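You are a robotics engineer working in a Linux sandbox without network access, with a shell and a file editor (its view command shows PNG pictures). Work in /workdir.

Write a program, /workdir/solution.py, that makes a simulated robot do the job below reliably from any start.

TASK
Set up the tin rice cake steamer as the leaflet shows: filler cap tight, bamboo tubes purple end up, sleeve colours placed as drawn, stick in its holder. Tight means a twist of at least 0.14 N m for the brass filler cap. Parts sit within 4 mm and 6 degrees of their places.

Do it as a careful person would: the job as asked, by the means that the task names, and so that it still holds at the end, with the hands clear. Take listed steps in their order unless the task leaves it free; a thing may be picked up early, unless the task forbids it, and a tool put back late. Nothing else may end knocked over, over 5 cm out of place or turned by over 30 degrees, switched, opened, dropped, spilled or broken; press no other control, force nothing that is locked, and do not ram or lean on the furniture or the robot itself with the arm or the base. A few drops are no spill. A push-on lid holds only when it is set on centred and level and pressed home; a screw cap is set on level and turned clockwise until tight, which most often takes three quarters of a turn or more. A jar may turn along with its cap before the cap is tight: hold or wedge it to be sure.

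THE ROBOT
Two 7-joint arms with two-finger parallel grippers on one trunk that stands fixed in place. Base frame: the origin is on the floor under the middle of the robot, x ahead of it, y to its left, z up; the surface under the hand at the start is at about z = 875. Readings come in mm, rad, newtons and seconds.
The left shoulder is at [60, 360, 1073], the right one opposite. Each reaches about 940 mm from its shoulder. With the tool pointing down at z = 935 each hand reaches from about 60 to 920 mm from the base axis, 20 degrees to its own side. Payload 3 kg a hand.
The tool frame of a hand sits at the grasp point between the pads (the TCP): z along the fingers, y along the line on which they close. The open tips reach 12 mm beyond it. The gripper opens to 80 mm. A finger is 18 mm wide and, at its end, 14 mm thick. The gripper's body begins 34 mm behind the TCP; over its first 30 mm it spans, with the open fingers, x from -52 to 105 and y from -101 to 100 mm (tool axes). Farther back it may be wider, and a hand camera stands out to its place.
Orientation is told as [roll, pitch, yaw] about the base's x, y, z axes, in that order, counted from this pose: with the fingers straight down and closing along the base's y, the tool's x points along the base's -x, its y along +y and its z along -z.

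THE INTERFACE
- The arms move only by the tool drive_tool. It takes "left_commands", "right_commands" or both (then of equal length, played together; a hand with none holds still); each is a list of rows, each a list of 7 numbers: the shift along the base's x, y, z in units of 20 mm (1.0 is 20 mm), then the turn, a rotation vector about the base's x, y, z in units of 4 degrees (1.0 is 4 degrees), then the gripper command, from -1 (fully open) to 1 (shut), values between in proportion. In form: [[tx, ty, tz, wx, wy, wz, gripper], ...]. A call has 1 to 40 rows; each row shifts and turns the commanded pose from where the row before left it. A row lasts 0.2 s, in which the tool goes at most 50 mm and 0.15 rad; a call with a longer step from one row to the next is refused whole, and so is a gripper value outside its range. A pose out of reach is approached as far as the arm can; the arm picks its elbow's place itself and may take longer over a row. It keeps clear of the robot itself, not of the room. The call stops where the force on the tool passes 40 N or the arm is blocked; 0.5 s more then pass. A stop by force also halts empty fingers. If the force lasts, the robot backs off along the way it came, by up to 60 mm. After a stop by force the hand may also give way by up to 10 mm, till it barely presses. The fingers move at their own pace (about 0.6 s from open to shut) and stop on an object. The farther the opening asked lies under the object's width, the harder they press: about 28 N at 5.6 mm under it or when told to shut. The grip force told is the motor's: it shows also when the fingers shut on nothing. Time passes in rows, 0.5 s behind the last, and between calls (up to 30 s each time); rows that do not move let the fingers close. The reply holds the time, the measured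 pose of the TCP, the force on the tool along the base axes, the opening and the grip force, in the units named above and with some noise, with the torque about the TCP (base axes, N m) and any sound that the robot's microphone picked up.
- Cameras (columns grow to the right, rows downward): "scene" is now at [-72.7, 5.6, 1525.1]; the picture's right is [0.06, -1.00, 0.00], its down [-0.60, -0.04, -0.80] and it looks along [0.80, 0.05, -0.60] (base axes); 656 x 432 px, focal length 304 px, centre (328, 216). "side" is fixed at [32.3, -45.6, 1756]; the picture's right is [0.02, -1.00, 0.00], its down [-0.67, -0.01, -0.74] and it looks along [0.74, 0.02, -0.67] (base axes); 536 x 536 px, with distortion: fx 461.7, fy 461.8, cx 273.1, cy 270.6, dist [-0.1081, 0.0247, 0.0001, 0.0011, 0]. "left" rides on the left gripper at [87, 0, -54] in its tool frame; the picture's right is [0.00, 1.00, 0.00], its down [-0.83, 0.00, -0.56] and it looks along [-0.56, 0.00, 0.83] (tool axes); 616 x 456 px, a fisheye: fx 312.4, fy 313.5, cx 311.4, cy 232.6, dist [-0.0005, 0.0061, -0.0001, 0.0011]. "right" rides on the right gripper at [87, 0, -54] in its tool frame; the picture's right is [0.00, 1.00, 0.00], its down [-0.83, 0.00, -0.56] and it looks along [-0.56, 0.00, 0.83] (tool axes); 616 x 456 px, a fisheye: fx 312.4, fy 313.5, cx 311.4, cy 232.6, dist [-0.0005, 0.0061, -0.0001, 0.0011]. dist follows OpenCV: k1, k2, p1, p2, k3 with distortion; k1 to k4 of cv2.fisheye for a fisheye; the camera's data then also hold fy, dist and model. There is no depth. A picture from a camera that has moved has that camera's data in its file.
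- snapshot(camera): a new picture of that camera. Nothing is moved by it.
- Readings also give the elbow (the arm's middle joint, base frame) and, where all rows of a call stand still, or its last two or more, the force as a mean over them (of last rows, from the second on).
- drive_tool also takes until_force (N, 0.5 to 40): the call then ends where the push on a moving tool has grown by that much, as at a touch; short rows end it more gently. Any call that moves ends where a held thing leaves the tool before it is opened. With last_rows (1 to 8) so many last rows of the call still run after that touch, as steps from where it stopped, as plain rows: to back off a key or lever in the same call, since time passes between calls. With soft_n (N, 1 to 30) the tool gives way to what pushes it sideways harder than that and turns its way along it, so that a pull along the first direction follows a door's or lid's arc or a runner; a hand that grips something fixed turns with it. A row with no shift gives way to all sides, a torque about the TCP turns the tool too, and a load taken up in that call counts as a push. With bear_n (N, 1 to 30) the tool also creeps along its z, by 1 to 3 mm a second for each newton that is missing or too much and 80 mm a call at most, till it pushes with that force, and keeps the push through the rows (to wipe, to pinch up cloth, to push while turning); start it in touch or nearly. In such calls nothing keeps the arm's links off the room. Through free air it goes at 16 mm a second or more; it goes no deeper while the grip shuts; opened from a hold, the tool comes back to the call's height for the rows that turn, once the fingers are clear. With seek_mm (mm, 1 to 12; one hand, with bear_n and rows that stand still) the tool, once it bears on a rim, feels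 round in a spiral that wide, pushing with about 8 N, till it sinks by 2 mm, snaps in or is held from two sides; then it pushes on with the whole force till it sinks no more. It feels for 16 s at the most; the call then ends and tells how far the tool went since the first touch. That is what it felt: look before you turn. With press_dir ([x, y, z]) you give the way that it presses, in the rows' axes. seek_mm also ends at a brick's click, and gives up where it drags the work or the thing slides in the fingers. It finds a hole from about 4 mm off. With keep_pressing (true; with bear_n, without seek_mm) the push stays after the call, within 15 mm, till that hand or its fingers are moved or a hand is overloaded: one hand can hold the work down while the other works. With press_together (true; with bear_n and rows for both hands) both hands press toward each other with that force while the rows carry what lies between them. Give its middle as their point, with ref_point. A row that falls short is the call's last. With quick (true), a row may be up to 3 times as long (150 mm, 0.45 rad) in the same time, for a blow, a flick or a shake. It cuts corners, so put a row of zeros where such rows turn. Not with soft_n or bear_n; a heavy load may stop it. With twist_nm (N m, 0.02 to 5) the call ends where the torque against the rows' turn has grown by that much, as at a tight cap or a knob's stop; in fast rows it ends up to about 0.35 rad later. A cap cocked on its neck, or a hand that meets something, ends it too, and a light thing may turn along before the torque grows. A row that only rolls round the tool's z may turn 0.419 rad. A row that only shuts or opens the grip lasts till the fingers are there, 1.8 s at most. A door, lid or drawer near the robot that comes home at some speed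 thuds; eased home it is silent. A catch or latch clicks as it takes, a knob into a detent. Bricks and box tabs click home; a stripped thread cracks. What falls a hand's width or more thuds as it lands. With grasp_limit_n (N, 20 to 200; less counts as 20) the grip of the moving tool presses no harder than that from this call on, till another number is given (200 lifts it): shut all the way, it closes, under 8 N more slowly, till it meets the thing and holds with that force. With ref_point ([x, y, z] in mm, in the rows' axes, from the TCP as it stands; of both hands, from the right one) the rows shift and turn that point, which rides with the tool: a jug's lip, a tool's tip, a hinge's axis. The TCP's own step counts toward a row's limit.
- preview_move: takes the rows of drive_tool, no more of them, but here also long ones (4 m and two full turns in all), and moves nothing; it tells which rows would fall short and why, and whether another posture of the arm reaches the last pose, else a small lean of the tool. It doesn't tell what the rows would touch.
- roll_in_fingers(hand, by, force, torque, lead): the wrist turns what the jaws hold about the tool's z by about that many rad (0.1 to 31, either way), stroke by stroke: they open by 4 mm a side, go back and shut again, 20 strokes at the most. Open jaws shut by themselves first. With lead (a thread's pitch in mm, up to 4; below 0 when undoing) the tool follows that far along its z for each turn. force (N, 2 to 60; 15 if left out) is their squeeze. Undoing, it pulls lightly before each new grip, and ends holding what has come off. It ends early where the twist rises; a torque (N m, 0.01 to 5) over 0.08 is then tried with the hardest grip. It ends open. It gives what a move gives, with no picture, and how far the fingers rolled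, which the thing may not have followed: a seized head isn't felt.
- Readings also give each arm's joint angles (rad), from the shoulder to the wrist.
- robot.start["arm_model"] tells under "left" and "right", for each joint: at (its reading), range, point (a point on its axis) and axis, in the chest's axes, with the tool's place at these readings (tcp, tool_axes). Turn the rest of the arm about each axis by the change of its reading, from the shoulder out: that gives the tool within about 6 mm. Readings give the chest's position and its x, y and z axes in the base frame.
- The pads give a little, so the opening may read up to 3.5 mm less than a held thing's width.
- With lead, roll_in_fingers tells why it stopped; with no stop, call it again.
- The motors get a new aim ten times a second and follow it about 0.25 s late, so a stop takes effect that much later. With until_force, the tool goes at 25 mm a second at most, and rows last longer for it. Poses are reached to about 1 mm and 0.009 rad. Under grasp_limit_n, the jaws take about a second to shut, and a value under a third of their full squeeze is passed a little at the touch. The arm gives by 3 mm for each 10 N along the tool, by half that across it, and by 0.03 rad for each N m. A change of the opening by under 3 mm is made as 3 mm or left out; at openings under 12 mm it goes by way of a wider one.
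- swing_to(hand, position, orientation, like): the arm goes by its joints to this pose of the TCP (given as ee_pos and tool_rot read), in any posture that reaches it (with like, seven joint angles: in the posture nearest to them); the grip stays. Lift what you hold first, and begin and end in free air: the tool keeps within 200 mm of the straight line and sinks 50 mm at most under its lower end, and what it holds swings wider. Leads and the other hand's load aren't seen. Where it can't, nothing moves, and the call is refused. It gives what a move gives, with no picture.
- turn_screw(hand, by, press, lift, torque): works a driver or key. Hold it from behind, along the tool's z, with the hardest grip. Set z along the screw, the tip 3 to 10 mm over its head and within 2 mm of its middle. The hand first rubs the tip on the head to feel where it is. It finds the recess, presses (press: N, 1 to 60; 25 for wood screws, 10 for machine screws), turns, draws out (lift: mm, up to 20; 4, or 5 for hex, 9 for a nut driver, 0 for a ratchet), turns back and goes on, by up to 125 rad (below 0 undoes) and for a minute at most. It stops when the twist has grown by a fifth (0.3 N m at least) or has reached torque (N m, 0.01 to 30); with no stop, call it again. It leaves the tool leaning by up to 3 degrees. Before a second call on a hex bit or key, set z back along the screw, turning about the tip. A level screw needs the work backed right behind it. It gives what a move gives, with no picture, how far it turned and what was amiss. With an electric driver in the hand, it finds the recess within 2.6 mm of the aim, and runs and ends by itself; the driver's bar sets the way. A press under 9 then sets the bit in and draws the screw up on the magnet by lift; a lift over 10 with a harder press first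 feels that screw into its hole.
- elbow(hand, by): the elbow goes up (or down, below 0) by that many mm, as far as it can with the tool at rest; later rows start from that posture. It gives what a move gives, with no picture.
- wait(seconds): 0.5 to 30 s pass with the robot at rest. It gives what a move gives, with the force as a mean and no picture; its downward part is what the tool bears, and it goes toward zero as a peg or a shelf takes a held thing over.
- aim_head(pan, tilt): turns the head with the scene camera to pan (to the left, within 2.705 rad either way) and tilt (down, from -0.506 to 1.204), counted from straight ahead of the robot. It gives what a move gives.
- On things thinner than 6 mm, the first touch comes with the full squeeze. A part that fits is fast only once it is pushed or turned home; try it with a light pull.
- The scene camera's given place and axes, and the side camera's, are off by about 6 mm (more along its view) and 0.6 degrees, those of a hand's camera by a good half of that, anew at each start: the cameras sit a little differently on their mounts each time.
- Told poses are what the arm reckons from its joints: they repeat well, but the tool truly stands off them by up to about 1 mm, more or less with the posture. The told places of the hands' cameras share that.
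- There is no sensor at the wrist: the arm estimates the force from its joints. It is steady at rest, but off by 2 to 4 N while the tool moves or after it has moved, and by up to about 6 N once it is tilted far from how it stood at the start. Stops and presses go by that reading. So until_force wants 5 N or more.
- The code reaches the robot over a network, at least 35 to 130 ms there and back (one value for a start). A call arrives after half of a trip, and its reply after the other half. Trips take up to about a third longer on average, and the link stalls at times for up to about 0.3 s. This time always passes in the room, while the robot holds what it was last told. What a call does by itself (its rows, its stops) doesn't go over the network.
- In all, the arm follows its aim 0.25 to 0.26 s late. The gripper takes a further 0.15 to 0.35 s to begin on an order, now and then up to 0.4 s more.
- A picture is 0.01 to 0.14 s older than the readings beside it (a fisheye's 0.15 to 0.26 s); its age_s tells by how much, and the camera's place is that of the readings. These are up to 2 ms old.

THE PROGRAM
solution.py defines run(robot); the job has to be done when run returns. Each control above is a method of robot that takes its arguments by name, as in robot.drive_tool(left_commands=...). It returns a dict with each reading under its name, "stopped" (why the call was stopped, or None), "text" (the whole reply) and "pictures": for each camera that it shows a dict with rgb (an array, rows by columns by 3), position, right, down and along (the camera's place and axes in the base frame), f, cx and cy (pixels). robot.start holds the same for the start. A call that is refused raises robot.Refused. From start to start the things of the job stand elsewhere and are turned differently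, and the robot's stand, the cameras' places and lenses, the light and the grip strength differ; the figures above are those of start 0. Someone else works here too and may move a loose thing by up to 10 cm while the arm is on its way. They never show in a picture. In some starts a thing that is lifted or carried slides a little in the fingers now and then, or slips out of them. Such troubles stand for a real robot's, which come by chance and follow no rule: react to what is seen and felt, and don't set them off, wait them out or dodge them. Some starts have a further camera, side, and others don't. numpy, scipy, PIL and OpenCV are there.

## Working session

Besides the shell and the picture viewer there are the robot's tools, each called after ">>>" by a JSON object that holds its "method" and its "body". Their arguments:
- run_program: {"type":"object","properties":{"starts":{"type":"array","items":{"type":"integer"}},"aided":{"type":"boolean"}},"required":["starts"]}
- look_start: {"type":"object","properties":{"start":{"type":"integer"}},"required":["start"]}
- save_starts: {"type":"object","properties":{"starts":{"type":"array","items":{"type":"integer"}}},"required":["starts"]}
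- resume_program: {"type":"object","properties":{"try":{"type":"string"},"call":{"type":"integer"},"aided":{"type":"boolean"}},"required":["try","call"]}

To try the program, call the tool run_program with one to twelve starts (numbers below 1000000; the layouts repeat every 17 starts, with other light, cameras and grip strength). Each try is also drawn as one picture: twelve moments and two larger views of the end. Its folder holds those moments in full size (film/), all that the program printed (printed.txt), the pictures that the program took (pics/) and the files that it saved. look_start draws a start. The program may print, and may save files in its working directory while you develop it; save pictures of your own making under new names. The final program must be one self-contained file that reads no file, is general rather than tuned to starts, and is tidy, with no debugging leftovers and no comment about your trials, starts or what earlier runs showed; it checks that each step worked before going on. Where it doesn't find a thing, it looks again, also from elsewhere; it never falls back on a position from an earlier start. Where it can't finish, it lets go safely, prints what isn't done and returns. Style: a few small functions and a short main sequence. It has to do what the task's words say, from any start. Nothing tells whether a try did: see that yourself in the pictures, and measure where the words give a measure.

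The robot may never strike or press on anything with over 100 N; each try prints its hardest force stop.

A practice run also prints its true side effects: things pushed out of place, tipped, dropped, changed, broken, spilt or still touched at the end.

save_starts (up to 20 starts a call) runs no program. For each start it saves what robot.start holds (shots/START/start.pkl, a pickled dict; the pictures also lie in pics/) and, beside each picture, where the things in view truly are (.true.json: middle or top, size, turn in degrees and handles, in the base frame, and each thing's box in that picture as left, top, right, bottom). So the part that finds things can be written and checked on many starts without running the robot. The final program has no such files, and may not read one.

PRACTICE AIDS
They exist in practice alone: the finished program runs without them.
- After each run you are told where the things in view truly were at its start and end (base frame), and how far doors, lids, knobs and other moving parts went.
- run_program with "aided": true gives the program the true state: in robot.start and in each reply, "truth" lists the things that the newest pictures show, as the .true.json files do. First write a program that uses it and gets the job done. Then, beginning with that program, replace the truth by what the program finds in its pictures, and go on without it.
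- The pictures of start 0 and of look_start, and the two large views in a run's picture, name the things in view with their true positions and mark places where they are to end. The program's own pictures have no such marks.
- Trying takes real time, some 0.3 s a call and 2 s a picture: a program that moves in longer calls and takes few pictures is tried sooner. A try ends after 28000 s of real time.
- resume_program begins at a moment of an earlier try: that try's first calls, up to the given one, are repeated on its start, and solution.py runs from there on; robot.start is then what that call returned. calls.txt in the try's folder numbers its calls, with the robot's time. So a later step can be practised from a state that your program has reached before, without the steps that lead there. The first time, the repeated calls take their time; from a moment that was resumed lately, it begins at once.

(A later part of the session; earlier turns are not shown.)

```bash
cd /workdir; for s in 220 221 222 223; do echo == $s; cat runs/062_start$s/out.txt | head -120; done
```

```text
== 220
STEP find the parts 0.0 cpu 0
   SEE rim #1 left r300 0.69 by discover [699.9 234.  874. ] d tilt 0.3  1.5s
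   SEE boiler #1 left r3 0.66 by discover [700.1 234.5 873.3] d[ 0.2  0.4 -0.7] tilt 0.1 ERR [-2.7 -0.5 -1.7] tt 0 dyaw -0.4 1.0s
   SEE leaflet #1 left r300 0.77 by search [618.6 450.6 935.2] d tilt 59.4  4.9s
   SEE rim #3 right r300 0.79 by discover [693.4 -15.7 881.8] d tilt 0.2  1.1s
   SEE lid #3 right r3 0.60 by discover [693.3 -16.  882.2] d[-0.1 -0.3  0.4] tilt 0.3 ERR [ 3.2 -4.   1.2] tt 0 dyaw -0.6 1.4s
   SEE tube #3 right r300 0.67 by search [ 745.9 -223.4  882.8] d tilt 0.2 ERR [ 1.1 -4.4  1.8] tt 0 2.1s
   SEE tube #3 right r300 0.62 by search [ 745.8 -279.4  882.8] d tilt 0.1 ERR [ 0.9 -4.3  1.8] tt 0 2.0s
   SEE tube #3 right r300 0.62 by search [ 747.1 -167.4  882.2] d tilt 0.1 ERR [ 2.2 -4.4  1.2] tt 0 2.0s
   SEE sleeve #3 right r300 0.71 by search [ 643.1 -202.4  882.9] d tilt 0.4 ERR [ 1.4 -3.4  1.9] tt 0 2.2s
   SEE sleeve #3 right r300 0.78 by search [ 642.7 -266.2  883. ] d tilt 0.2 ERR [ 0.8 -3.3  2. ] tt 0 2.3s
   SEE sleeve #3 right r300 0.71 by search [ 644.4 -138.5  882.1] d tilt 0.2 ERR [ 2.4 -3.5  1.1] tt 0 2.4s
   SEE cap #3 right r300 0.66 by search [ 645.9 -320.6  881.3] d tilt 0.0 ERR [ 0.9 -3.6  0.3] tt 0 1.5s
   SEE stick #3 right r300 0.47 by search [ 744.3 -325.1  881.2] d tilt 0.3 ERR [ 0.9 -3.3 -0.3] tt 1 2.2s
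   MOUNT right [ 2.  -3.3 -0.1 -1.8  3.4 -0. ] [690.4 -11.7 881. ] ERR [0.4 0.3 0. ] tt 0 dyaw -0.5
   MOUNT left [-1.2  0.7  0.7 -6.3  2.2 -0.7] [690.9 -13.2 881. ] ERR [ 0.9 -1.2  0. ] tt 0 dyaw -0.0
   SEE lid #3 right r10 0.60 by survey [691.1 -11.7 882. ] d[0.3 1.5 1. ] tilt 0.3 ERR [1.1 0.2 1. ] tt 0 dyaw -0.3 0.1s
   SEE lid #3 right r0 0.60 by survey [691.1 -11.8 882. ] d[0.3 1.4 1. ] tilt 0.3 ERR [1.  0.1 1. ] tt 0 dyaw -0.3 0.1s
   SEE lid #3 right r10 0.60 by survey [691.1 -11.7 882. ] d[0.3 1.5 1. ] tilt 0.4 ERR [1.  0.2 1. ] tt 0 dyaw -0.4 0.1s
   SEE lid #3 right r0 0.60 by survey [691.1 -11.8 882. ] d[0.2 1.4 1. ] tilt 0.3 ERR [1.  0.2 1. ] tt 0 dyaw -0.4 0.1s
   SEE lid #3 right r10 0.60 by survey [691.1 -11.8 882. ] d[0.3 1.4 1. ] tilt 0.3 ERR [1.1 0.2 1. ] tt 0 dyaw -0.2 0.1s
   SEE lid #3 right r0 0.60 by survey [691.1 -11.8 882. ] d[0.3 1.4 1. ] tilt 0.3 ERR [1.  0.1 1. ] tt 0 dyaw -0.2 0.1s
   SEE tube #3 right r10 0.67 by survey [ 744.2 -218.9  881.8] d[-1.7  4.5  0.8] tilt 0.2 ERR [-0.7 -0.1  0.8] tt 0 0.1s
   SEE tube #3 right r0 0.67 by survey [ 744.3 -219.   881.8] d[-1.7  4.4  0.8] tilt 0.1 ERR [-0.7 -0.1  0.8] tt 0 0.1s
   SEE tube #3 right r10 0.62 by survey [ 744.  -274.9  881.8] d[-1.8  4.6  0.8] tilt 0.1 ERR [-1.   0.1  0.8] tt 0 0.1s
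   SEE tube #3 right r0 0.63 by survey [ 744.1 -275.   881.7] d[-1.7  4.4  0.7] tilt 0.0 ERR [-1.  -0.   0.7] tt 0 0.1s
   SEE tube #3 right r10 0.62 by survey [ 744.9 -163.   881.7] d[-2.1  4.4  0.7] tilt 0.1 ERR [-0.  -0.2  0.7] tt 0 0.1s
   SEE tube #3 right r0 0.62 by survey [ 744.9 -163.1  881.7] d[-2.2  4.3  0.7] tilt 0.1 ERR [-0.1 -0.2  0.7] tt 0 0.1s
   SEE sleeve #3 right r10 0.71 by survey [ 641.5 -198.2  882.1] d[-1.7  4.2  1.1] tilt 0.4 ERR [-0.4  0.7  1.1] tt 0 0.1s
   SEE sleeve #3 right r0 0.71 by survey [ 641.5 -198.2  882.1] d[-1.6  4.2  1.1] tilt 0.3 ERR [-0.3  0.7  1.1] tt 0 0.1s
   SEE sleeve #3 right r10 0.79 by survey [ 641.1 -262.   882.1] d[-1.5  4.3  1.1] tilt 0.2 ERR [-0.8  0.9  1.1] tt 0 0.1s
   SEE sleeve #3 right r0 0.79 by survey [ 641.2 -262.   882. ] d[-1.5  4.2  1. ] tilt 0.1 ERR [-0.8  0.9  1. ] tt 0 0.1s
   SEE sleeve #3 right r10 0.71 by survey [ 642.4 -134.4  881.5] d[-1.9  4.1  0.5] tilt 0.1 ERR [0.4 0.6 0.5] tt 0 0.1s
   SEE sleeve #3 right r0 0.71 by survey [ 642.4 -134.4  881.4] d[-1.9  4.1  0.4] tilt 0.1 ERR [0.5 0.5 0.4] tt 0 0.1s
   SEE cap #3 right r10 0.67 by survey [ 644.3 -316.   881.1] d[-1.6  4.6  0.1] tilt 0.1 ERR [-0.7  1.   0.1] tt 0 0.0s
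   SEE cap #3 right r0 0.67 by survey [ 644.4 -316.1  880.8] d[-1.5  4.5 -0.2] tilt 0.1 ERR [-0.6  0.9 -0.2] tt 0 0.0s
   SEE stick #3 right r10 0.53 by survey [ 750.3 -326.9  881.5] d[ 6.1 -1.8  0.5] tilt 4.1 ERR [ 2.1 -1.5 -0.2] tt 1 0.0s
   SEE stick #3 right r0 0.52 by survey [ 749.3 -325.8  882. ] d[ 5.  -0.7  1. ] tilt 3.8 ERR [ 1.3 -0.7  0.3] tt 1 0.0s
   SEE stick #3 right r10 0.46 by survey [ 743.7 -327.4  880.2] d[-0.5 -2.3 -0.8] tilt 2.4 ERR [-0.1 -1.9 -1.3] tt 1 0.0s
   SEE stick #3 right r0 0.47 by survey [ 744.6 -326.1  880.3] d[ 0.4 -1.  -0.7] tilt 2.1 ERR [ 0.3 -1.2 -1.3] tt 1 0.0s
   SEE stick #3 right r10 0.22 LOW by survey [ 735.6 -330.   880.2] d[-8.7 -4.9 -0.8] tilt 4.0 ERR [-3.2 -3.5 -1.5] tt 1 0.1s
   SEE stick #3 right r0 0.03 LOW by survey [ 743.2 -327.4  880.8] d[-1.  -2.3 -0.2] tilt 4.4 ERR [ 4.9 -0.6 -0.9] tt 1 0.0s
   SEE stick #3 right r10 0.50 by survey [ 747.6 -321.9  881.5] d[3.4 3.2 0.5] tilt 2.7 ERR [ 0.5  0.5 -0.1] tt 1 0.1s
   SEE stick #3 right r0 0.50 by survey [ 747.4 -322.   881.5] d[3.2 3.1 0.5] tilt 2.7 ERR [ 0.4  0.5 -0. ] tt 1 0.0s
   SEE stick #3 right r10 0.46 by survey [ 742.2 -320.2  880.3] d[-2.   4.9 -0.7] tilt 0.5 ERR [-1.3  1.3 -1.2] tt 1 0.1s
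   SEE stick #3 right r0 0.47 by survey [ 743.1 -320.9  880. ] d[-1.2  4.2 -1. ] tilt 0.5 ERR [-0.6  0.8 -1.5] tt 1 0.0s
   SEE stick #3 right r10 0.40 by survey [ 737.1 -319.   879.8] d[-7.2  6.1 -1.2] tilt 2.3 ERR [-2.7  1.7 -1.8] tt 1 0.1s
   SEE stick #3 right r0 0.17 LOW by survey [ 742.4 -323.4  881.3] d[-1.9  1.7  0.3] tilt 2.7 ERR [ 3.5 -2.  -0.3] tt 1 0.0s
   SEE stick #3 right r10 0.41 by survey [ 746.5 -316.5  881. ] d[ 2.3  8.6 -0. ] tilt 3.1 ERR [-0.1  2.4 -0.7] tt 1 0.1s
   SEE stick #3 right r0 0.00 LOW by survey [ 745.5 -328.3  881.6] d[ 1.3 -3.2  0.6] tilt 4.3 ERR [ -1.8 -11.1  -0.1] tt 1 0.0s
   SEE stick #3 right r10 0.42 by survey [ 739.4 -314.5  880.6] d[-4.9 10.6 -0.4] tilt 2.5 ERR [-3.2  3.7 -1. ] tt 1 0.1s
   SEE stick #3 right r0 0.05 LOW by survey [ 747.8 -322.8  881.5] d[3.5 2.3 0.5] tilt 2.7 ERR [ 5.3 -5.  -0.1] tt 1 0.1s
< truncated lines 105-409 >
....8] [-86.1  10.1] F [-0.6  2.4 -2.6] w 38.7  [-0.229, 0.602, 0.635, 1.449, -0.195, 1.129, -1.119]
   LOAD lid #19 left 0.56 tcp in thing [ -0.7 -51.   26. ] tilt 0.1 w 38.7 ERR [ 1.1 -0.6 -0.2] tt 0 dyaw 0.9
   SEE boiler #19 left r8 0.78 by take_aim [737.9 241.4 874.9] d[-0.8 -0.3 -0. ] tilt 0.0 ERR [ 0.9 -0.6 -0.1] tt 0 dyaw 0.7 0.0s
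   SEE boiler #19 left r0 0.78 by take_aim [737.9 241.4 874.9] d[-0.8 -0.3 -0. ] tilt 0.0 ERR [ 0.9 -0.6 -0.1] tt 0 dyaw 0.7 0.0s
   SEE boiler #19 left r8 0.60 by take_aim [737.  245.6 875. ] d[-1.6  4.   0. ] tilt 0.0 ERR [ 0.   3.6 -0. ] tt 0 dyaw -3.6 0.0s
   SEE boiler #19 left r0 0.34 by take_aim [737.9 241.6 874.9] d[-0.7  0.  -0. ] tilt 0.0 ERR [ 0.9 -0.4 -0.1] tt 0 dyaw -4.6 0.0s
== 223
STEP find the parts 0.0 cpu 0
   SEE rim #1 left r300 0.78 by discover [657.7 244.6 879.1] d tilt 0.4  1.6s
   SEE boiler #1 left r3 0.74 by discover [658.2 243.1 876.7] d[ 0.5 -1.5 -2.4] tilt 0.1 ERR [-3.9  4.1  1.7] tt 0 dyaw -0.6 0.9s
   SEE leaflet #1 left r300 0.74 by search [604.9 466.7 937.3] d tilt 59.4  4.8s
   SEE rim #3 right r300 0.79 by discover [691.2  -9.2 881.2] d tilt 0.2  1.2s
   SEE lid #3 right r3 0.60 by discover [691.3  -9.4 881.3] d[ 0.1 -0.1  0. ] tilt 0.2 ERR [ 3.3 -2.4  0.3] tt 0 dyaw -0.5 1.3s
   SEE tube #3 right r300 0.66 by search [ 751.6 -214.9  881.2] d tilt 0.1 ERR [ 1.6 -1.9  0.2] tt 0 2.1s
   SEE tube #3 right r300 0.64 by search [ 750.7 -158.8  881.4] d tilt 0.0 ERR [ 2.6 -1.8  0.4] tt 0 2.0s
   SEE tube #3 right r300 0.61 by search [ 753.2 -271.1  880.9] d tilt 0.1 ERR [ 1.2 -1.9 -0.1] tt 0 2.1s
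   SEE sleeve #3 right r300 0.65 by search [ 647.6 -197.1  881.7] d tilt 0.2 ERR [ 0.7 -1.2  0.7] tt 0 2.2s
   SEE sleeve #3 right r300 0.78 by search [ 649.2 -261.   881.7] d tilt 0.3 ERR [ 0.4 -1.1  0.7] tt 0 2.3s
   SEE sleeve #3 right r300 0.74 by search [ 646.5 -133.4  881.3] d tilt 0.1 ERR [ 2.5 -1.4  0.3] tt 0 2.4s
   SEE cap #3 right r300 0.66 by search [ 654.2 -315.2  880.9] d tilt 0.0 ERR [ 1.2 -1.2 -0.1] tt 0 1.4s
   SEE stick #3 right r300 0.49 by search [ 752.7 -316.2  880.1] d tilt 0.5 ERR [ 0.  -1.6 -1.4] tt 1 2.1s
   MOUNT right [ 0.3 -1.  -0.9 -1.5  2.2 -0.5] [690.   -7.2 881. ] ERR [ 2.  -0.2  0. ] tt 0 dyaw -0.6
   MOUNT left [-5.   1.4  3.4 -1.8  1.9 -0.7] [688.6  -8.  881. ] ERR [ 0.6 -1.   0. ] tt 0 dyaw -0.1
   SEE lid #3 right r10 0.60 by survey [690.5  -7.6 882. ] d[1.9 0.4 1. ] tilt 0.3 ERR [ 2.5 -0.7  1. ] tt 0 dyaw -0.4 0.1s
   SEE lid #3 right r0 0.60 by survey [690.5  -7.6 882.1] d[1.9 0.4 1.1] tilt 0.3 ERR [ 2.4 -0.7  1.1] tt 0 dyaw -0.4 0.1s
   SEE lid #3 right r10 0.60 by survey [690.5  -7.6 882.1] d[1.9 0.4 1.1] tilt 0.3 ERR [ 2.4 -0.7  1.1] tt 0 dyaw -0.5 0.1s
   SEE lid #3 right r0 0.60 by survey [690.5  -7.6 882.1] d[1.8 0.4 1.1] tilt 0.3 ERR [ 2.4 -0.7  1.1] tt 0 dyaw -0.5 0.1s
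   SEE lid #3 right r10 0.60 by survey [690.5  -7.6 882.1] d[1.9 0.4 1.1] tilt 0.3 ERR [ 2.5 -0.7  1.1] tt 0 dyaw -0.3 0.1s
   SEE lid #3 right r0 0.60 by survey [690.5  -7.6 882.2] d[1.8 0.3 1.2] tilt 0.3 ERR [ 2.4 -0.7  1.2] tt 0 dyaw -0.2 0.1s
   SEE tube #3 right r10 0.66 by survey [ 751.3 -213.   881.4] d[-0.3  1.9  0.4] tilt 0.1 ERR [ 1.2 -0.1  0.4] tt 0 0.1s
   SEE tube #3 right r0 0.66 by survey [ 751.2 -213.1  881.5] d[-0.4  1.9  0.5] tilt 0.1 ERR [ 1.2 -0.2  0.5] tt 0 0.0s
   SEE tube #3 right r10 0.64 by survey [ 749.9 -157.   881.8] d[-0.8  1.8  0.8] tilt 0.1 ERR [ 1.9 -0.1  0.8] tt 0 0.1s
   SEE tube #3 right r0 0.64 by survey [ 749.9 -157.1  881.7] d[-0.8  1.8  0.7] tilt 0.1 ERR [ 1.9 -0.2  0.7] tt 0 0.1s
   SEE tube #3 right r10 0.61 by survey [ 752.8 -269.1  881.2] d[-0.4  1.9  0.2] tilt 0.0 ERR [ 0.9 -0.2  0.2] tt 0 0.1s
   SEE tube #3 right r0 0.61 by survey [ 752.9 -269.2  881.1] d[-0.3  1.8  0.1] tilt 0.0 ERR [ 0.9 -0.2  0.1] tt 0 0.1s
   SEE sleeve #3 right r10 0.65 by survey [ 647.2 -195.6  881.8] d[-0.4  1.6  0.8] tilt 0.3 ERR [0.3 0.4 0.8] tt 0 0.1s
   SEE sleeve #3 right r0 0.65 by survey [ 647.2 -195.6  881.8] d[-0.4  1.5  0.8] tilt 0.3 ERR [0.4 0.3 0.8] tt 0 0.1s
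   SEE sleeve #3 right r10 0.78 by survey [ 649.1 -259.5  881.6] d[-0.1  1.6  0.6] tilt 0.3 ERR [0.3 0.5 0.6] tt 0 0.1s
   SEE sleeve #3 right r0 0.78 by survey [ 649.1 -259.5  881.6] d[-0.1  1.6  0.6] tilt 0.3 ERR [0.3 0.5 0.6] tt 0 0.1s
   SEE sleeve #3 right r10 0.74 by survey [ 646.  -131.8  881.7] d[-0.5  1.6  0.7] tilt 0.0 ERR [2.  0.2 0.7] tt 0 0.1s
   SEE sleeve #3 right r0 0.74 by survey [ 645.9 -131.9  881.7] d[-0.5  1.6  0.7] tilt 0.0 ERR [2.  0.2 0.7] tt 0 0.1s
   SEE cap #3 right r10 0.66 by survey [ 654.2 -313.6  880.9] d[ 0.   1.6 -0.1] tilt 0.1 ERR [ 1.2  0.4 -0.1] tt 0 0.0s
   SEE cap #3 right r0 0.66 by survey [ 654.2 -313.6  880.8] d[ 0.   1.6 -0.2] tilt 0.0 ERR [ 1.2  0.4 -0.2] tt 0 0.0s
   SEE stick #3 right r10 0.54 by survey [ 761.1 -321.4  881. ] d[ 8.3 -5.3 -0. ] tilt 4.2 ERR [ 3.6 -3.  -0.8] tt 1 0.0s
   SEE stick #3 right r0 0.52 by survey [ 758.8 -319.2  882.1] d[ 6.1 -3.   1.1] tilt 3.8 ERR [ 1.8 -1.4  0.4] tt 1 0.0s
   SEE stick #3 right r10 0.46 by survey [ 753.3 -321.8  880.1] d[ 0.6 -5.6 -0.9] tilt 2.4 ERR [ 0.7 -3.2 -1.5] tt 1 0.0s
   SEE stick #3 right r0 0.38 by survey [ 752.2 -318.6  881.1] d[-0.5 -2.5  0.1] tilt 2.3 ERR [-0.5 -0.2 -0.4] tt 1 0.0s
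   SEE stick #3 right r10 0.08 LOW by survey [ 744.1 -324.5  879.9] d[-8.7 -8.3 -1.1] tilt 4.0 ERR [-3.8 -5.  -1.8] tt 1 0.0s
   SEE stick #3 right r0 0.00 LOW by survey [ 748.3 -313.2  880.4] d[-4.4  3.  -0.6] tilt 4.3 ERR [ 0.9  6.6 -1.3] tt 1 0.0s
   SEE stick #3 right r10 0.51 by survey [ 757.8 -316.6  881.2] d[ 5.1 -0.4  0.2] tilt 2.7 ERR [ 1.7 -1.  -0.4] tt 1 0.0s
   SEE stick #3 right r0 0.50 by survey [ 757.  -316.1  881.5] d[4.3 0.  0.5] tilt 2.5 ERR [ 1.1 -0.7 -0.1] tt 1 0.1s
   SEE stick #3 right r10 0.48 by survey [ 752.6 -314.2  880.2] d[-0.1  1.9 -0.8] tilt 0.7 ERR [-0.1  0.1 -1.3] tt 1 0.1s
   SEE stick #3 right r0 0.49 by survey [ 753.  -314.5  880. ] d[ 0.3  1.6 -1. ] tilt 0.7 ERR [ 0.2 -0.2 -1.5] tt 1 0.1s
   SEE stick #3 right r10 0.41 by survey [ 747.  -313.3  879.8] d[-5.7  2.9 -1.2] tilt 2.3 ERR [-1.7  0.4 -1.8] tt 1 0.1s
   SEE stick #3 right r0 0.41 by survey [ 747.9 -313.9  879.6] d[-4.8  2.3 -1.4] tilt 2.2 ERR [-0.9 -0.  -2. ] tt 1 0.1s
   SEE stick #3 right r10 0.43 by survey [ 756.5 -310.8  880.9] d[ 3.7  5.3 -0.1] tilt 3.0 ERR [ 0.9  1.2 -0.7] tt 1 0.1s
   SEE stick #3 right r0 0.00 LOW by survey [ 750.6 -315.2  880.9] d[-2.1  1.  -0.1] tilt 3.8 ERR [-5.5 -4.2 -0.8] tt 1 0.1s
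   SEE stick #3 right r10 0.44 by survey [ 749.1 -308.5  880.4] d[-3.6  7.6 -0.6] tilt 2.6 ERR [-2.4  2.6 -1.1] tt 1 0.1s
   SEE stick #3 right r0 0.14 LOW by survey [ 756.  -314.8  881.2] d[3.3 1.3 0.2] tilt 2.8 ERR [ 4.6 -4.1 -0.4] tt 1 0.1s
   SEE stick #3 right r10 0.40 by survey [ 745.9 -308.2  879.9] d[-6.9  8.  -1.1] tilt 4.0 ERR [-2.2  2.1 -1.8] tt 1 0.1s
   SEE stick #3 right r0 0.38 by survey [ 747.3 -310.3  880.5] d[-5.4  5.9 -0.5] tilt 3.8 ERR [-0.5  0.7 -1.2] tt 1 0.1s
STEP read the leaflet 77.8 cpu 31
   SEE leaflet #13 left r20 0.84 by read_leaflet [607.7 461.9 936.8] d[ 2.8 -4.8 -0.5] tilt 59.6  0.0s
   SEE leaflet #13 left r0 0.30 LOW by read_leaflet [600.2 465.  942.6] d[-4.7 -1.7  5.3] tilt 58.3  0.0s
   COLOURS [('yellow sleeve', 'left tube'), ('blue sleeve', 'right tube'), ('red sleeve', 'front tube')]
STEP put on the lid 88.2 cpu 32
   SHORT left travel [ 645.4  235.9 1172.6] to [ 646.7  236.5 1173.4] [30.2 -0.1] F [ 1.3 -0.3 -1.3] w 80.0  [0.003, 0.119, 0.218, 1.66, -0.026, 1.368, 0.754]
   SHORT left travel [ 654.8  255.3 1174.8] to [ 653.7  255.6 1173.4] [-70.    0.1] F [-1.  -1.2 -0.9] w 80.0  [-0.082, 0.14, 0.278, 1.63, -0.035, 1.382, -1.025]
   SEE boiler #14 left r14 0.77 by measure_boiler [662.1 238.9 875.1] d[ 3.8 -4.3  0.1] tilt 0.0 ERR [ 0.1 -0.1  0.1] tt 0 dyaw -0.4 0.1s
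   SEE boiler #14 left r0 0.77 by measure_boiler [662.1 238.9 875.1] d[ 3.8 -4.3  0.1] tilt 0.0 ERR [ 0.1 -0.1  0.1] tt 0 dyaw -0.4 0.1s
   SEE boiler #14 left r14 0.58 by measure_boiler [662.2 242.1 875. ] d[ 3.9 -1.   0. ] tilt 0.0 ERR [0.2 3.1 0. ] tt 0 dyaw -3.8 0.1s
   SEE boiler #14 left r0 0.58 by measure_boiler [662.2 242.1 875. ] d[ 3.9 -1.   0. ] tilt 0.0 ERR [0.2 3.1 0. ] tt 0 dyaw -3.8 0.1s
   SEE boiler #14 left r14 0.76 by measure_boiler [662.1 238.8 875.1] d[ 3.8 -4.3  0.1] tilt 0.0 ERR [ 0.1 -0.2  0.1] tt 0 dyaw 0.4 0.1s
   SEE boiler #14 left r0 0.77 by measure_boiler [662.  238.9 875.1] d[ 3.8 -4.3  0.1] tilt 0.0 ERR [ 0.  -0.1  0.1] tt 0 dyaw -0.3 0.1s
   SHORT right travel [ 637.3 -204.7 1198.1] to [ 637.8 -206.9 1198.4] [ 0.1 -0. ] F [-0.5  1.9  0.8] w 80.0  [0.138, 0.115, 0.136, 1.597, -0.019, 1.431, 0.274]
   SEE lid #16 right r8 0.56 by refresh [690.5  -7.5 882.2] d[0.  0.1 0. ] tilt 0.3 ERR [ 2.4 -0.6  1.2] tt 0 dyaw -0.6 0.0s
   SEE lid #16 right r0 0.56 by refresh [690.5  -7.5 882.2] d[0.  0.1 0. ] tilt 0.3 ERR [ 2.4 -0.6  1.2] tt 0 dyaw -0.6 0.0s
   SEE lid #16 right r8 0.56 by refresh [690.5  -7.5 882.2] d[0.  0.1 0. ] tilt 0.3 ERR [ 2.4 -0.6  1.2] tt 0 dyaw -0.8 0.1s
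   SEE lid #16 right r0 0.56 by refresh [690.5  -7.5 882.2] d[0.  0.1 0. ] tilt 0.3 ERR [ 2.4 -0.6  1.2] tt 0 dyaw -0.8 0.1s
   SEE lid #16 right r8 0.56 by refresh [690.5  -7.5 882.2] d[0.  0.1 0. ] tilt 0.3 ERR [ 2.5 -0.6  1.2] tt 0 dyaw -0.4 0.1s
   SEE lid #16 right r0 0.56 by refresh [690.5  -7.5 882.2] d[0.  0.1 0. ] tilt 0.3 ERR [ 2.5 -0.6  1.2] tt 0 dyaw -0.4 0.1s
   SEE tube #16 right r8 0.78 by refresh [ 749.4 -156.9  881.8] d[-0.5  0.2 -0. ] tilt 0.1 ERR [1.4 0.  0.8] tt 0 0.0s
   SEE tube #16 right r0 0.78 by refresh [ 749.4 -156.9  881.8] d[-0.5  0.2 -0. ] tilt 0.1 ERR [1.4 0.  0.8] tt 0 0.0s
   SEE tube #16 right r8 0.82 by refresh [ 750.7 -212.9  881.5] d[-0.4  0.2 -0. ] tilt 0.1 ERR [0.8 0.  0.5] tt 0 0.0s
   SEE tube #16 right r0 0.82 by refresh [ 750.7 -212.9  881.5] d[-0.4  0.2 -0. ] tilt 0.1 ERR [0.8 0.  0.5] tt 0 0.0s
   SEE tube #16 right r8 0.79 by refresh [ 753.2 -269.2  881.1] d[ 0.2  0.  -0. ] tilt 0.0 ERR [ 1.2 -0.2  0.1] tt 0 0.0s
   SEE tube #16 right r0 0.79 by refresh [ 753.2 -269.2  881.1] d[ 0.2  0.  -0. ] tilt 0.0 ERR [ 1.2 -0.2  0.1] tt 0 0.0s
   SEE sleeve #16 right r8 0.73 by refresh [ 647.2 -195.5  881.8] d[0.  0.2 0. ] tilt 0.3 ERR [0.4 0.5 0.8] tt 0 0.0s
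   SEE sleeve #16 right r0 0.73 by refresh [ 647.2 -195.5  881.8] d[0.  0.2 0. ] tilt 0.3 ERR [0.4 0.5 0.8] tt 0 0.0s
   SEE sleeve #16 right r8 0.78 by refresh [ 649.  -259.6  881.6] d[-0.1 -0.1  0. ] tilt 0.3 ERR [0.1 0.4 0.6] tt 0 0.0s
   SEE sleeve #16 right r0 0.78 by refresh [ 649.  -259.6  881.6] d[-0.1 -0.1  0. ] tilt 0.3 ERR [0.1 0.4 0.6] tt 0 0.0s
   SEE sleeve #16 right r8 0.66 by refresh [ 645.9 -131.7  881.7] d[-0.   0.1  0. ] tilt 0.0 ERR [1.9 0.3 0.7] tt 0 0.0s
   SEE sleeve #16 right r0 0.66 by refresh [ 645.9 -131.7  881.7] d[-0.   0.1  0. ] tilt 0.0 ERR [1.9 0.3 0.7] tt 0 0.0s
   SEE cap #16 right r8 0.73 by refresh [ 654.1 -313.4  880.8] d[-0.1  0.2 -0. ] tilt 0.0 ERR [ 1.1  0.6 -0.2] tt 0 0.0s
   SEE cap #16 right r0 0.73 by refresh [ 654.1 -313.4  880.8] d[-0.1  0.2 -0. ] tilt 0.0 ERR [ 1.1  0.6 -0.2] tt 0 0.0s
   SEE stick #16 right r8 0.71 by refresh [ 762.1 -322.4  880. ] d[ 9.  -7.8  0. ] tilt 4.4 ERR [ 4.7 -3.5 -1.8] tt 1 0.0s
   SEE stick #16 right r0 0.24 LOW by refresh [ 751.2 -315.3  880. ] d[-1.9 -0.7 -0. ] tilt 4.4 ERR [-6.2  3.7 -1.8] tt 1 0.0s
   SEE stick #16 right r8 0.63 by refresh [ 753.6 -322.7  880. ] d[ 0.5 -8.1 -0. ] tilt 2.6 ERR [ 0.8 -3.7 -1.6] tt 1 0.0s
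   SEE stick #16 right r0 0.09 LOW by refresh [ 753.4 -316.1  880. ] d[ 0.4 -1.6  0. ] tilt 2.6 ERR [ 0.6  2.8 -1.6] tt 1 0.0s
   SEE stick #16 right r8 0.20 LOW by refresh [ 745.2 -323.3  880. ] d[-7.8 -8.8 -0. ] tilt 3.6 ERR [-3.  -4.4 -1.7] tt 1 0.0s
   SEE stick #16 right r0 0.00 LOW by refresh [ 753.4 -314.7  880. ] d[ 0.3 -0.2  0. ] tilt 3.6 ERR [ 5.1  4.2 -1.7] tt 1 0.0s
   SEE stick #16 right r8 0.67 by refresh [ 761.3 -315.3  880. ] d[ 8.3 -0.7 -0. ] tilt 3.5 ERR [ 3.9 -0.9 -1.7] tt 1 0.0s
   SEE stick #16 right r0 0.66 by refresh [ 760.8 -315.1  880. ] d[ 7.8 -0.5  0. ] tilt 3.5 ERR [ 3.4 -0.7 -1.6] tt 1 0.0s
   SEE stick #16 right r8 0.66 by refresh [ 753.5 -314.6  880. ] d[ 0.4 -0.1 -0. ] tilt 0.7 ERR [ 0.7 -0.2 -1.5] tt 1 0.0s
   SEE stick #16 right r0 0.66 by refresh [ 753.5 -314.6  880. ] d[ 0.4 -0.1 -0. ] tilt 0.7 ERR [ 0.7 -0.2 -1.5] tt 1 0.0s
   SEE stick #16 right r8 0.56 by refresh [ 745.8 -314.3  880. ] d[-7.2  0.3 -0. ] tilt 2.5 ERR [-2.4  0.1 -1.6] tt 1 0.0s
   SEE stick #16 right r0 0.29 LOW by refresh [ 753.5 -317.8  880. ] d[ 0.4 -3.3  0. ] tilt 2.5 ERR [ 5.2 -3.5 -1.6] tt 1 0.0s
   SEE stick #16 right r8 0.33 LOW by refresh [ 761.8 -306.5  880. ] d[ 8.7  8.1 -0. ] tilt 4.9 ERR [ 4.4  3.4 -1.8] tt 1 0.0s
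   SEE stick #16 right r0 0.00 LOW by refresh [ 750.1 -313.7  880. ] d[-2.9  0.8 -0. ] tilt 4.9 ERR [-7.3 -3.9 -1.8] tt 1 0.0s
   SEE stick #16 right r8 0.55 by refresh [ 753.4 -307.6  880. ] d[0.3 6.9 0. ] tilt 3.4 ERR [ 0.6  2.2 -1.7] tt 1 0.0s
   SEE stick #16 right r0 0.00 LOW by refresh [ 754.1 -318.1  880. ] d[ 1.1 -3.6  0. ] tilt 3.4 ERR [ 1.4 -8.3 -1.6] tt 1 0.0s
   SEE stick #16 right r8 0.53 by refresh [ 745.6 -307.2  880. ] d[-7.4  7.3 -0. ] tilt 4.2 ERR [-2.6  2.6 -1.7] tt 1 0.0s
   SEE stick #16 right r0 0.21 LOW by refresh [ 753.6 -312.1  880. ] d[ 0.5  2.5 -0. ] tilt 4.2 ERR [ 5.4 -2.2 -1.7] tt 1 0.0s
   CHOOSE left [650.4 -37.7 907.9] [-53.2  10. ] room 19.6 stretch 597
   SEE lid #17 left r14 0.75 by pick [688.3  -7.9 881.4] d[-2.2 -0.2 -0.8] tilt 0.2 ERR [ 0.2 -0.9  0.4] tt 0 dyaw 0.0 0.1s
   SEE lid #17 left r0 0.75 by pick [688.3  -7.8 881.4] d[-2.2 -0.2 -0.8] tilt 0.2 ERR [ 0.2 -0.9  0.4] tt 0 dyaw 0.0 0.0s
   SEE lid #17 left r14 0.47 by pick [688.2  -8.  881.6] d[-2.3 -0.3 -0.5] tilt 0.2 ERR [ 0.2 -1.   0.6] tt 0 dyaw -3.7 0.1s
   SEE lid #17 left r0 0.45 by pick [688.4  -8.  881.8] d[-2.1 -0.3 -0.4] tilt 0.3 ERR [ 0.5 -1.   0.8] tt 0 dyaw -4.2 0.0s
   SEE lid #17 left r14 0.46 by pick [688.2  -7.8 881.6] d[-2.2 -0.1 -0.6] tilt 0.1 ERR [ 0.3 -0.8  0.6] tt 0 dyaw 3.7 0.0s
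   SEE lid #17 left r0 0.70 by pick [688.3  -8.1 881.7] d[-2.2 -0.4 -0.5] tilt 0.4 ERR [ 0.3 -1.2  0.7] tt 0 dyaw 0.7 0.0s
   LOAD lid #18 left 0.50 tcp in thing [ -0.2 -49.6  26.2] tilt 0.1 w 38.9 ERR [ 0.  -0.3  1.1] tt 0 dyaw 0.0
   CHOOSE left [612.5 239.5 999.3] [-90.4   9.9] room 43.2 stretch 499
   LOAD lid #19 left 0.50 tcp in thing [ -0.5 -49.7  25.9] tilt 0.1 w 38.9 ERR [ 0.6 -0.7  0.4] tt 0 dyaw -0.4
   SEE boiler #19 left r8 0.63 by take_aim [661.7 239.1 875.1] d[-0.4  0.3  0. ] tilt 0.0 ERR [-0.3  0.1  0.1] tt 0 dyaw -1.0 0.0s
   SEE boiler #19 left r0 0.63 by take_aim [661.7 239.1 875.1] d[-0.4  0.3  0. ] tilt 0.0 ERR [-0.3  0.1  0.1] tt 0 dyaw -1.0 0.0s
   SEE boiler #19 left r8 0.54 by take_aim [661.4 243.7 875.1] d[-0.7  4.8  0. ] tilt 0.0 ERR [-0.6  4.7  0.1] tt 0 dyaw -5.6 0.0s
   SEE boiler #19 left r0 0.24 by take_aim [661.7 239.  875. ] d[-0.3  0.1 -0.1] tilt 0.0 ERR [-0.3  0.   0. ] tt 0 dyaw -5.9 0.0s
```

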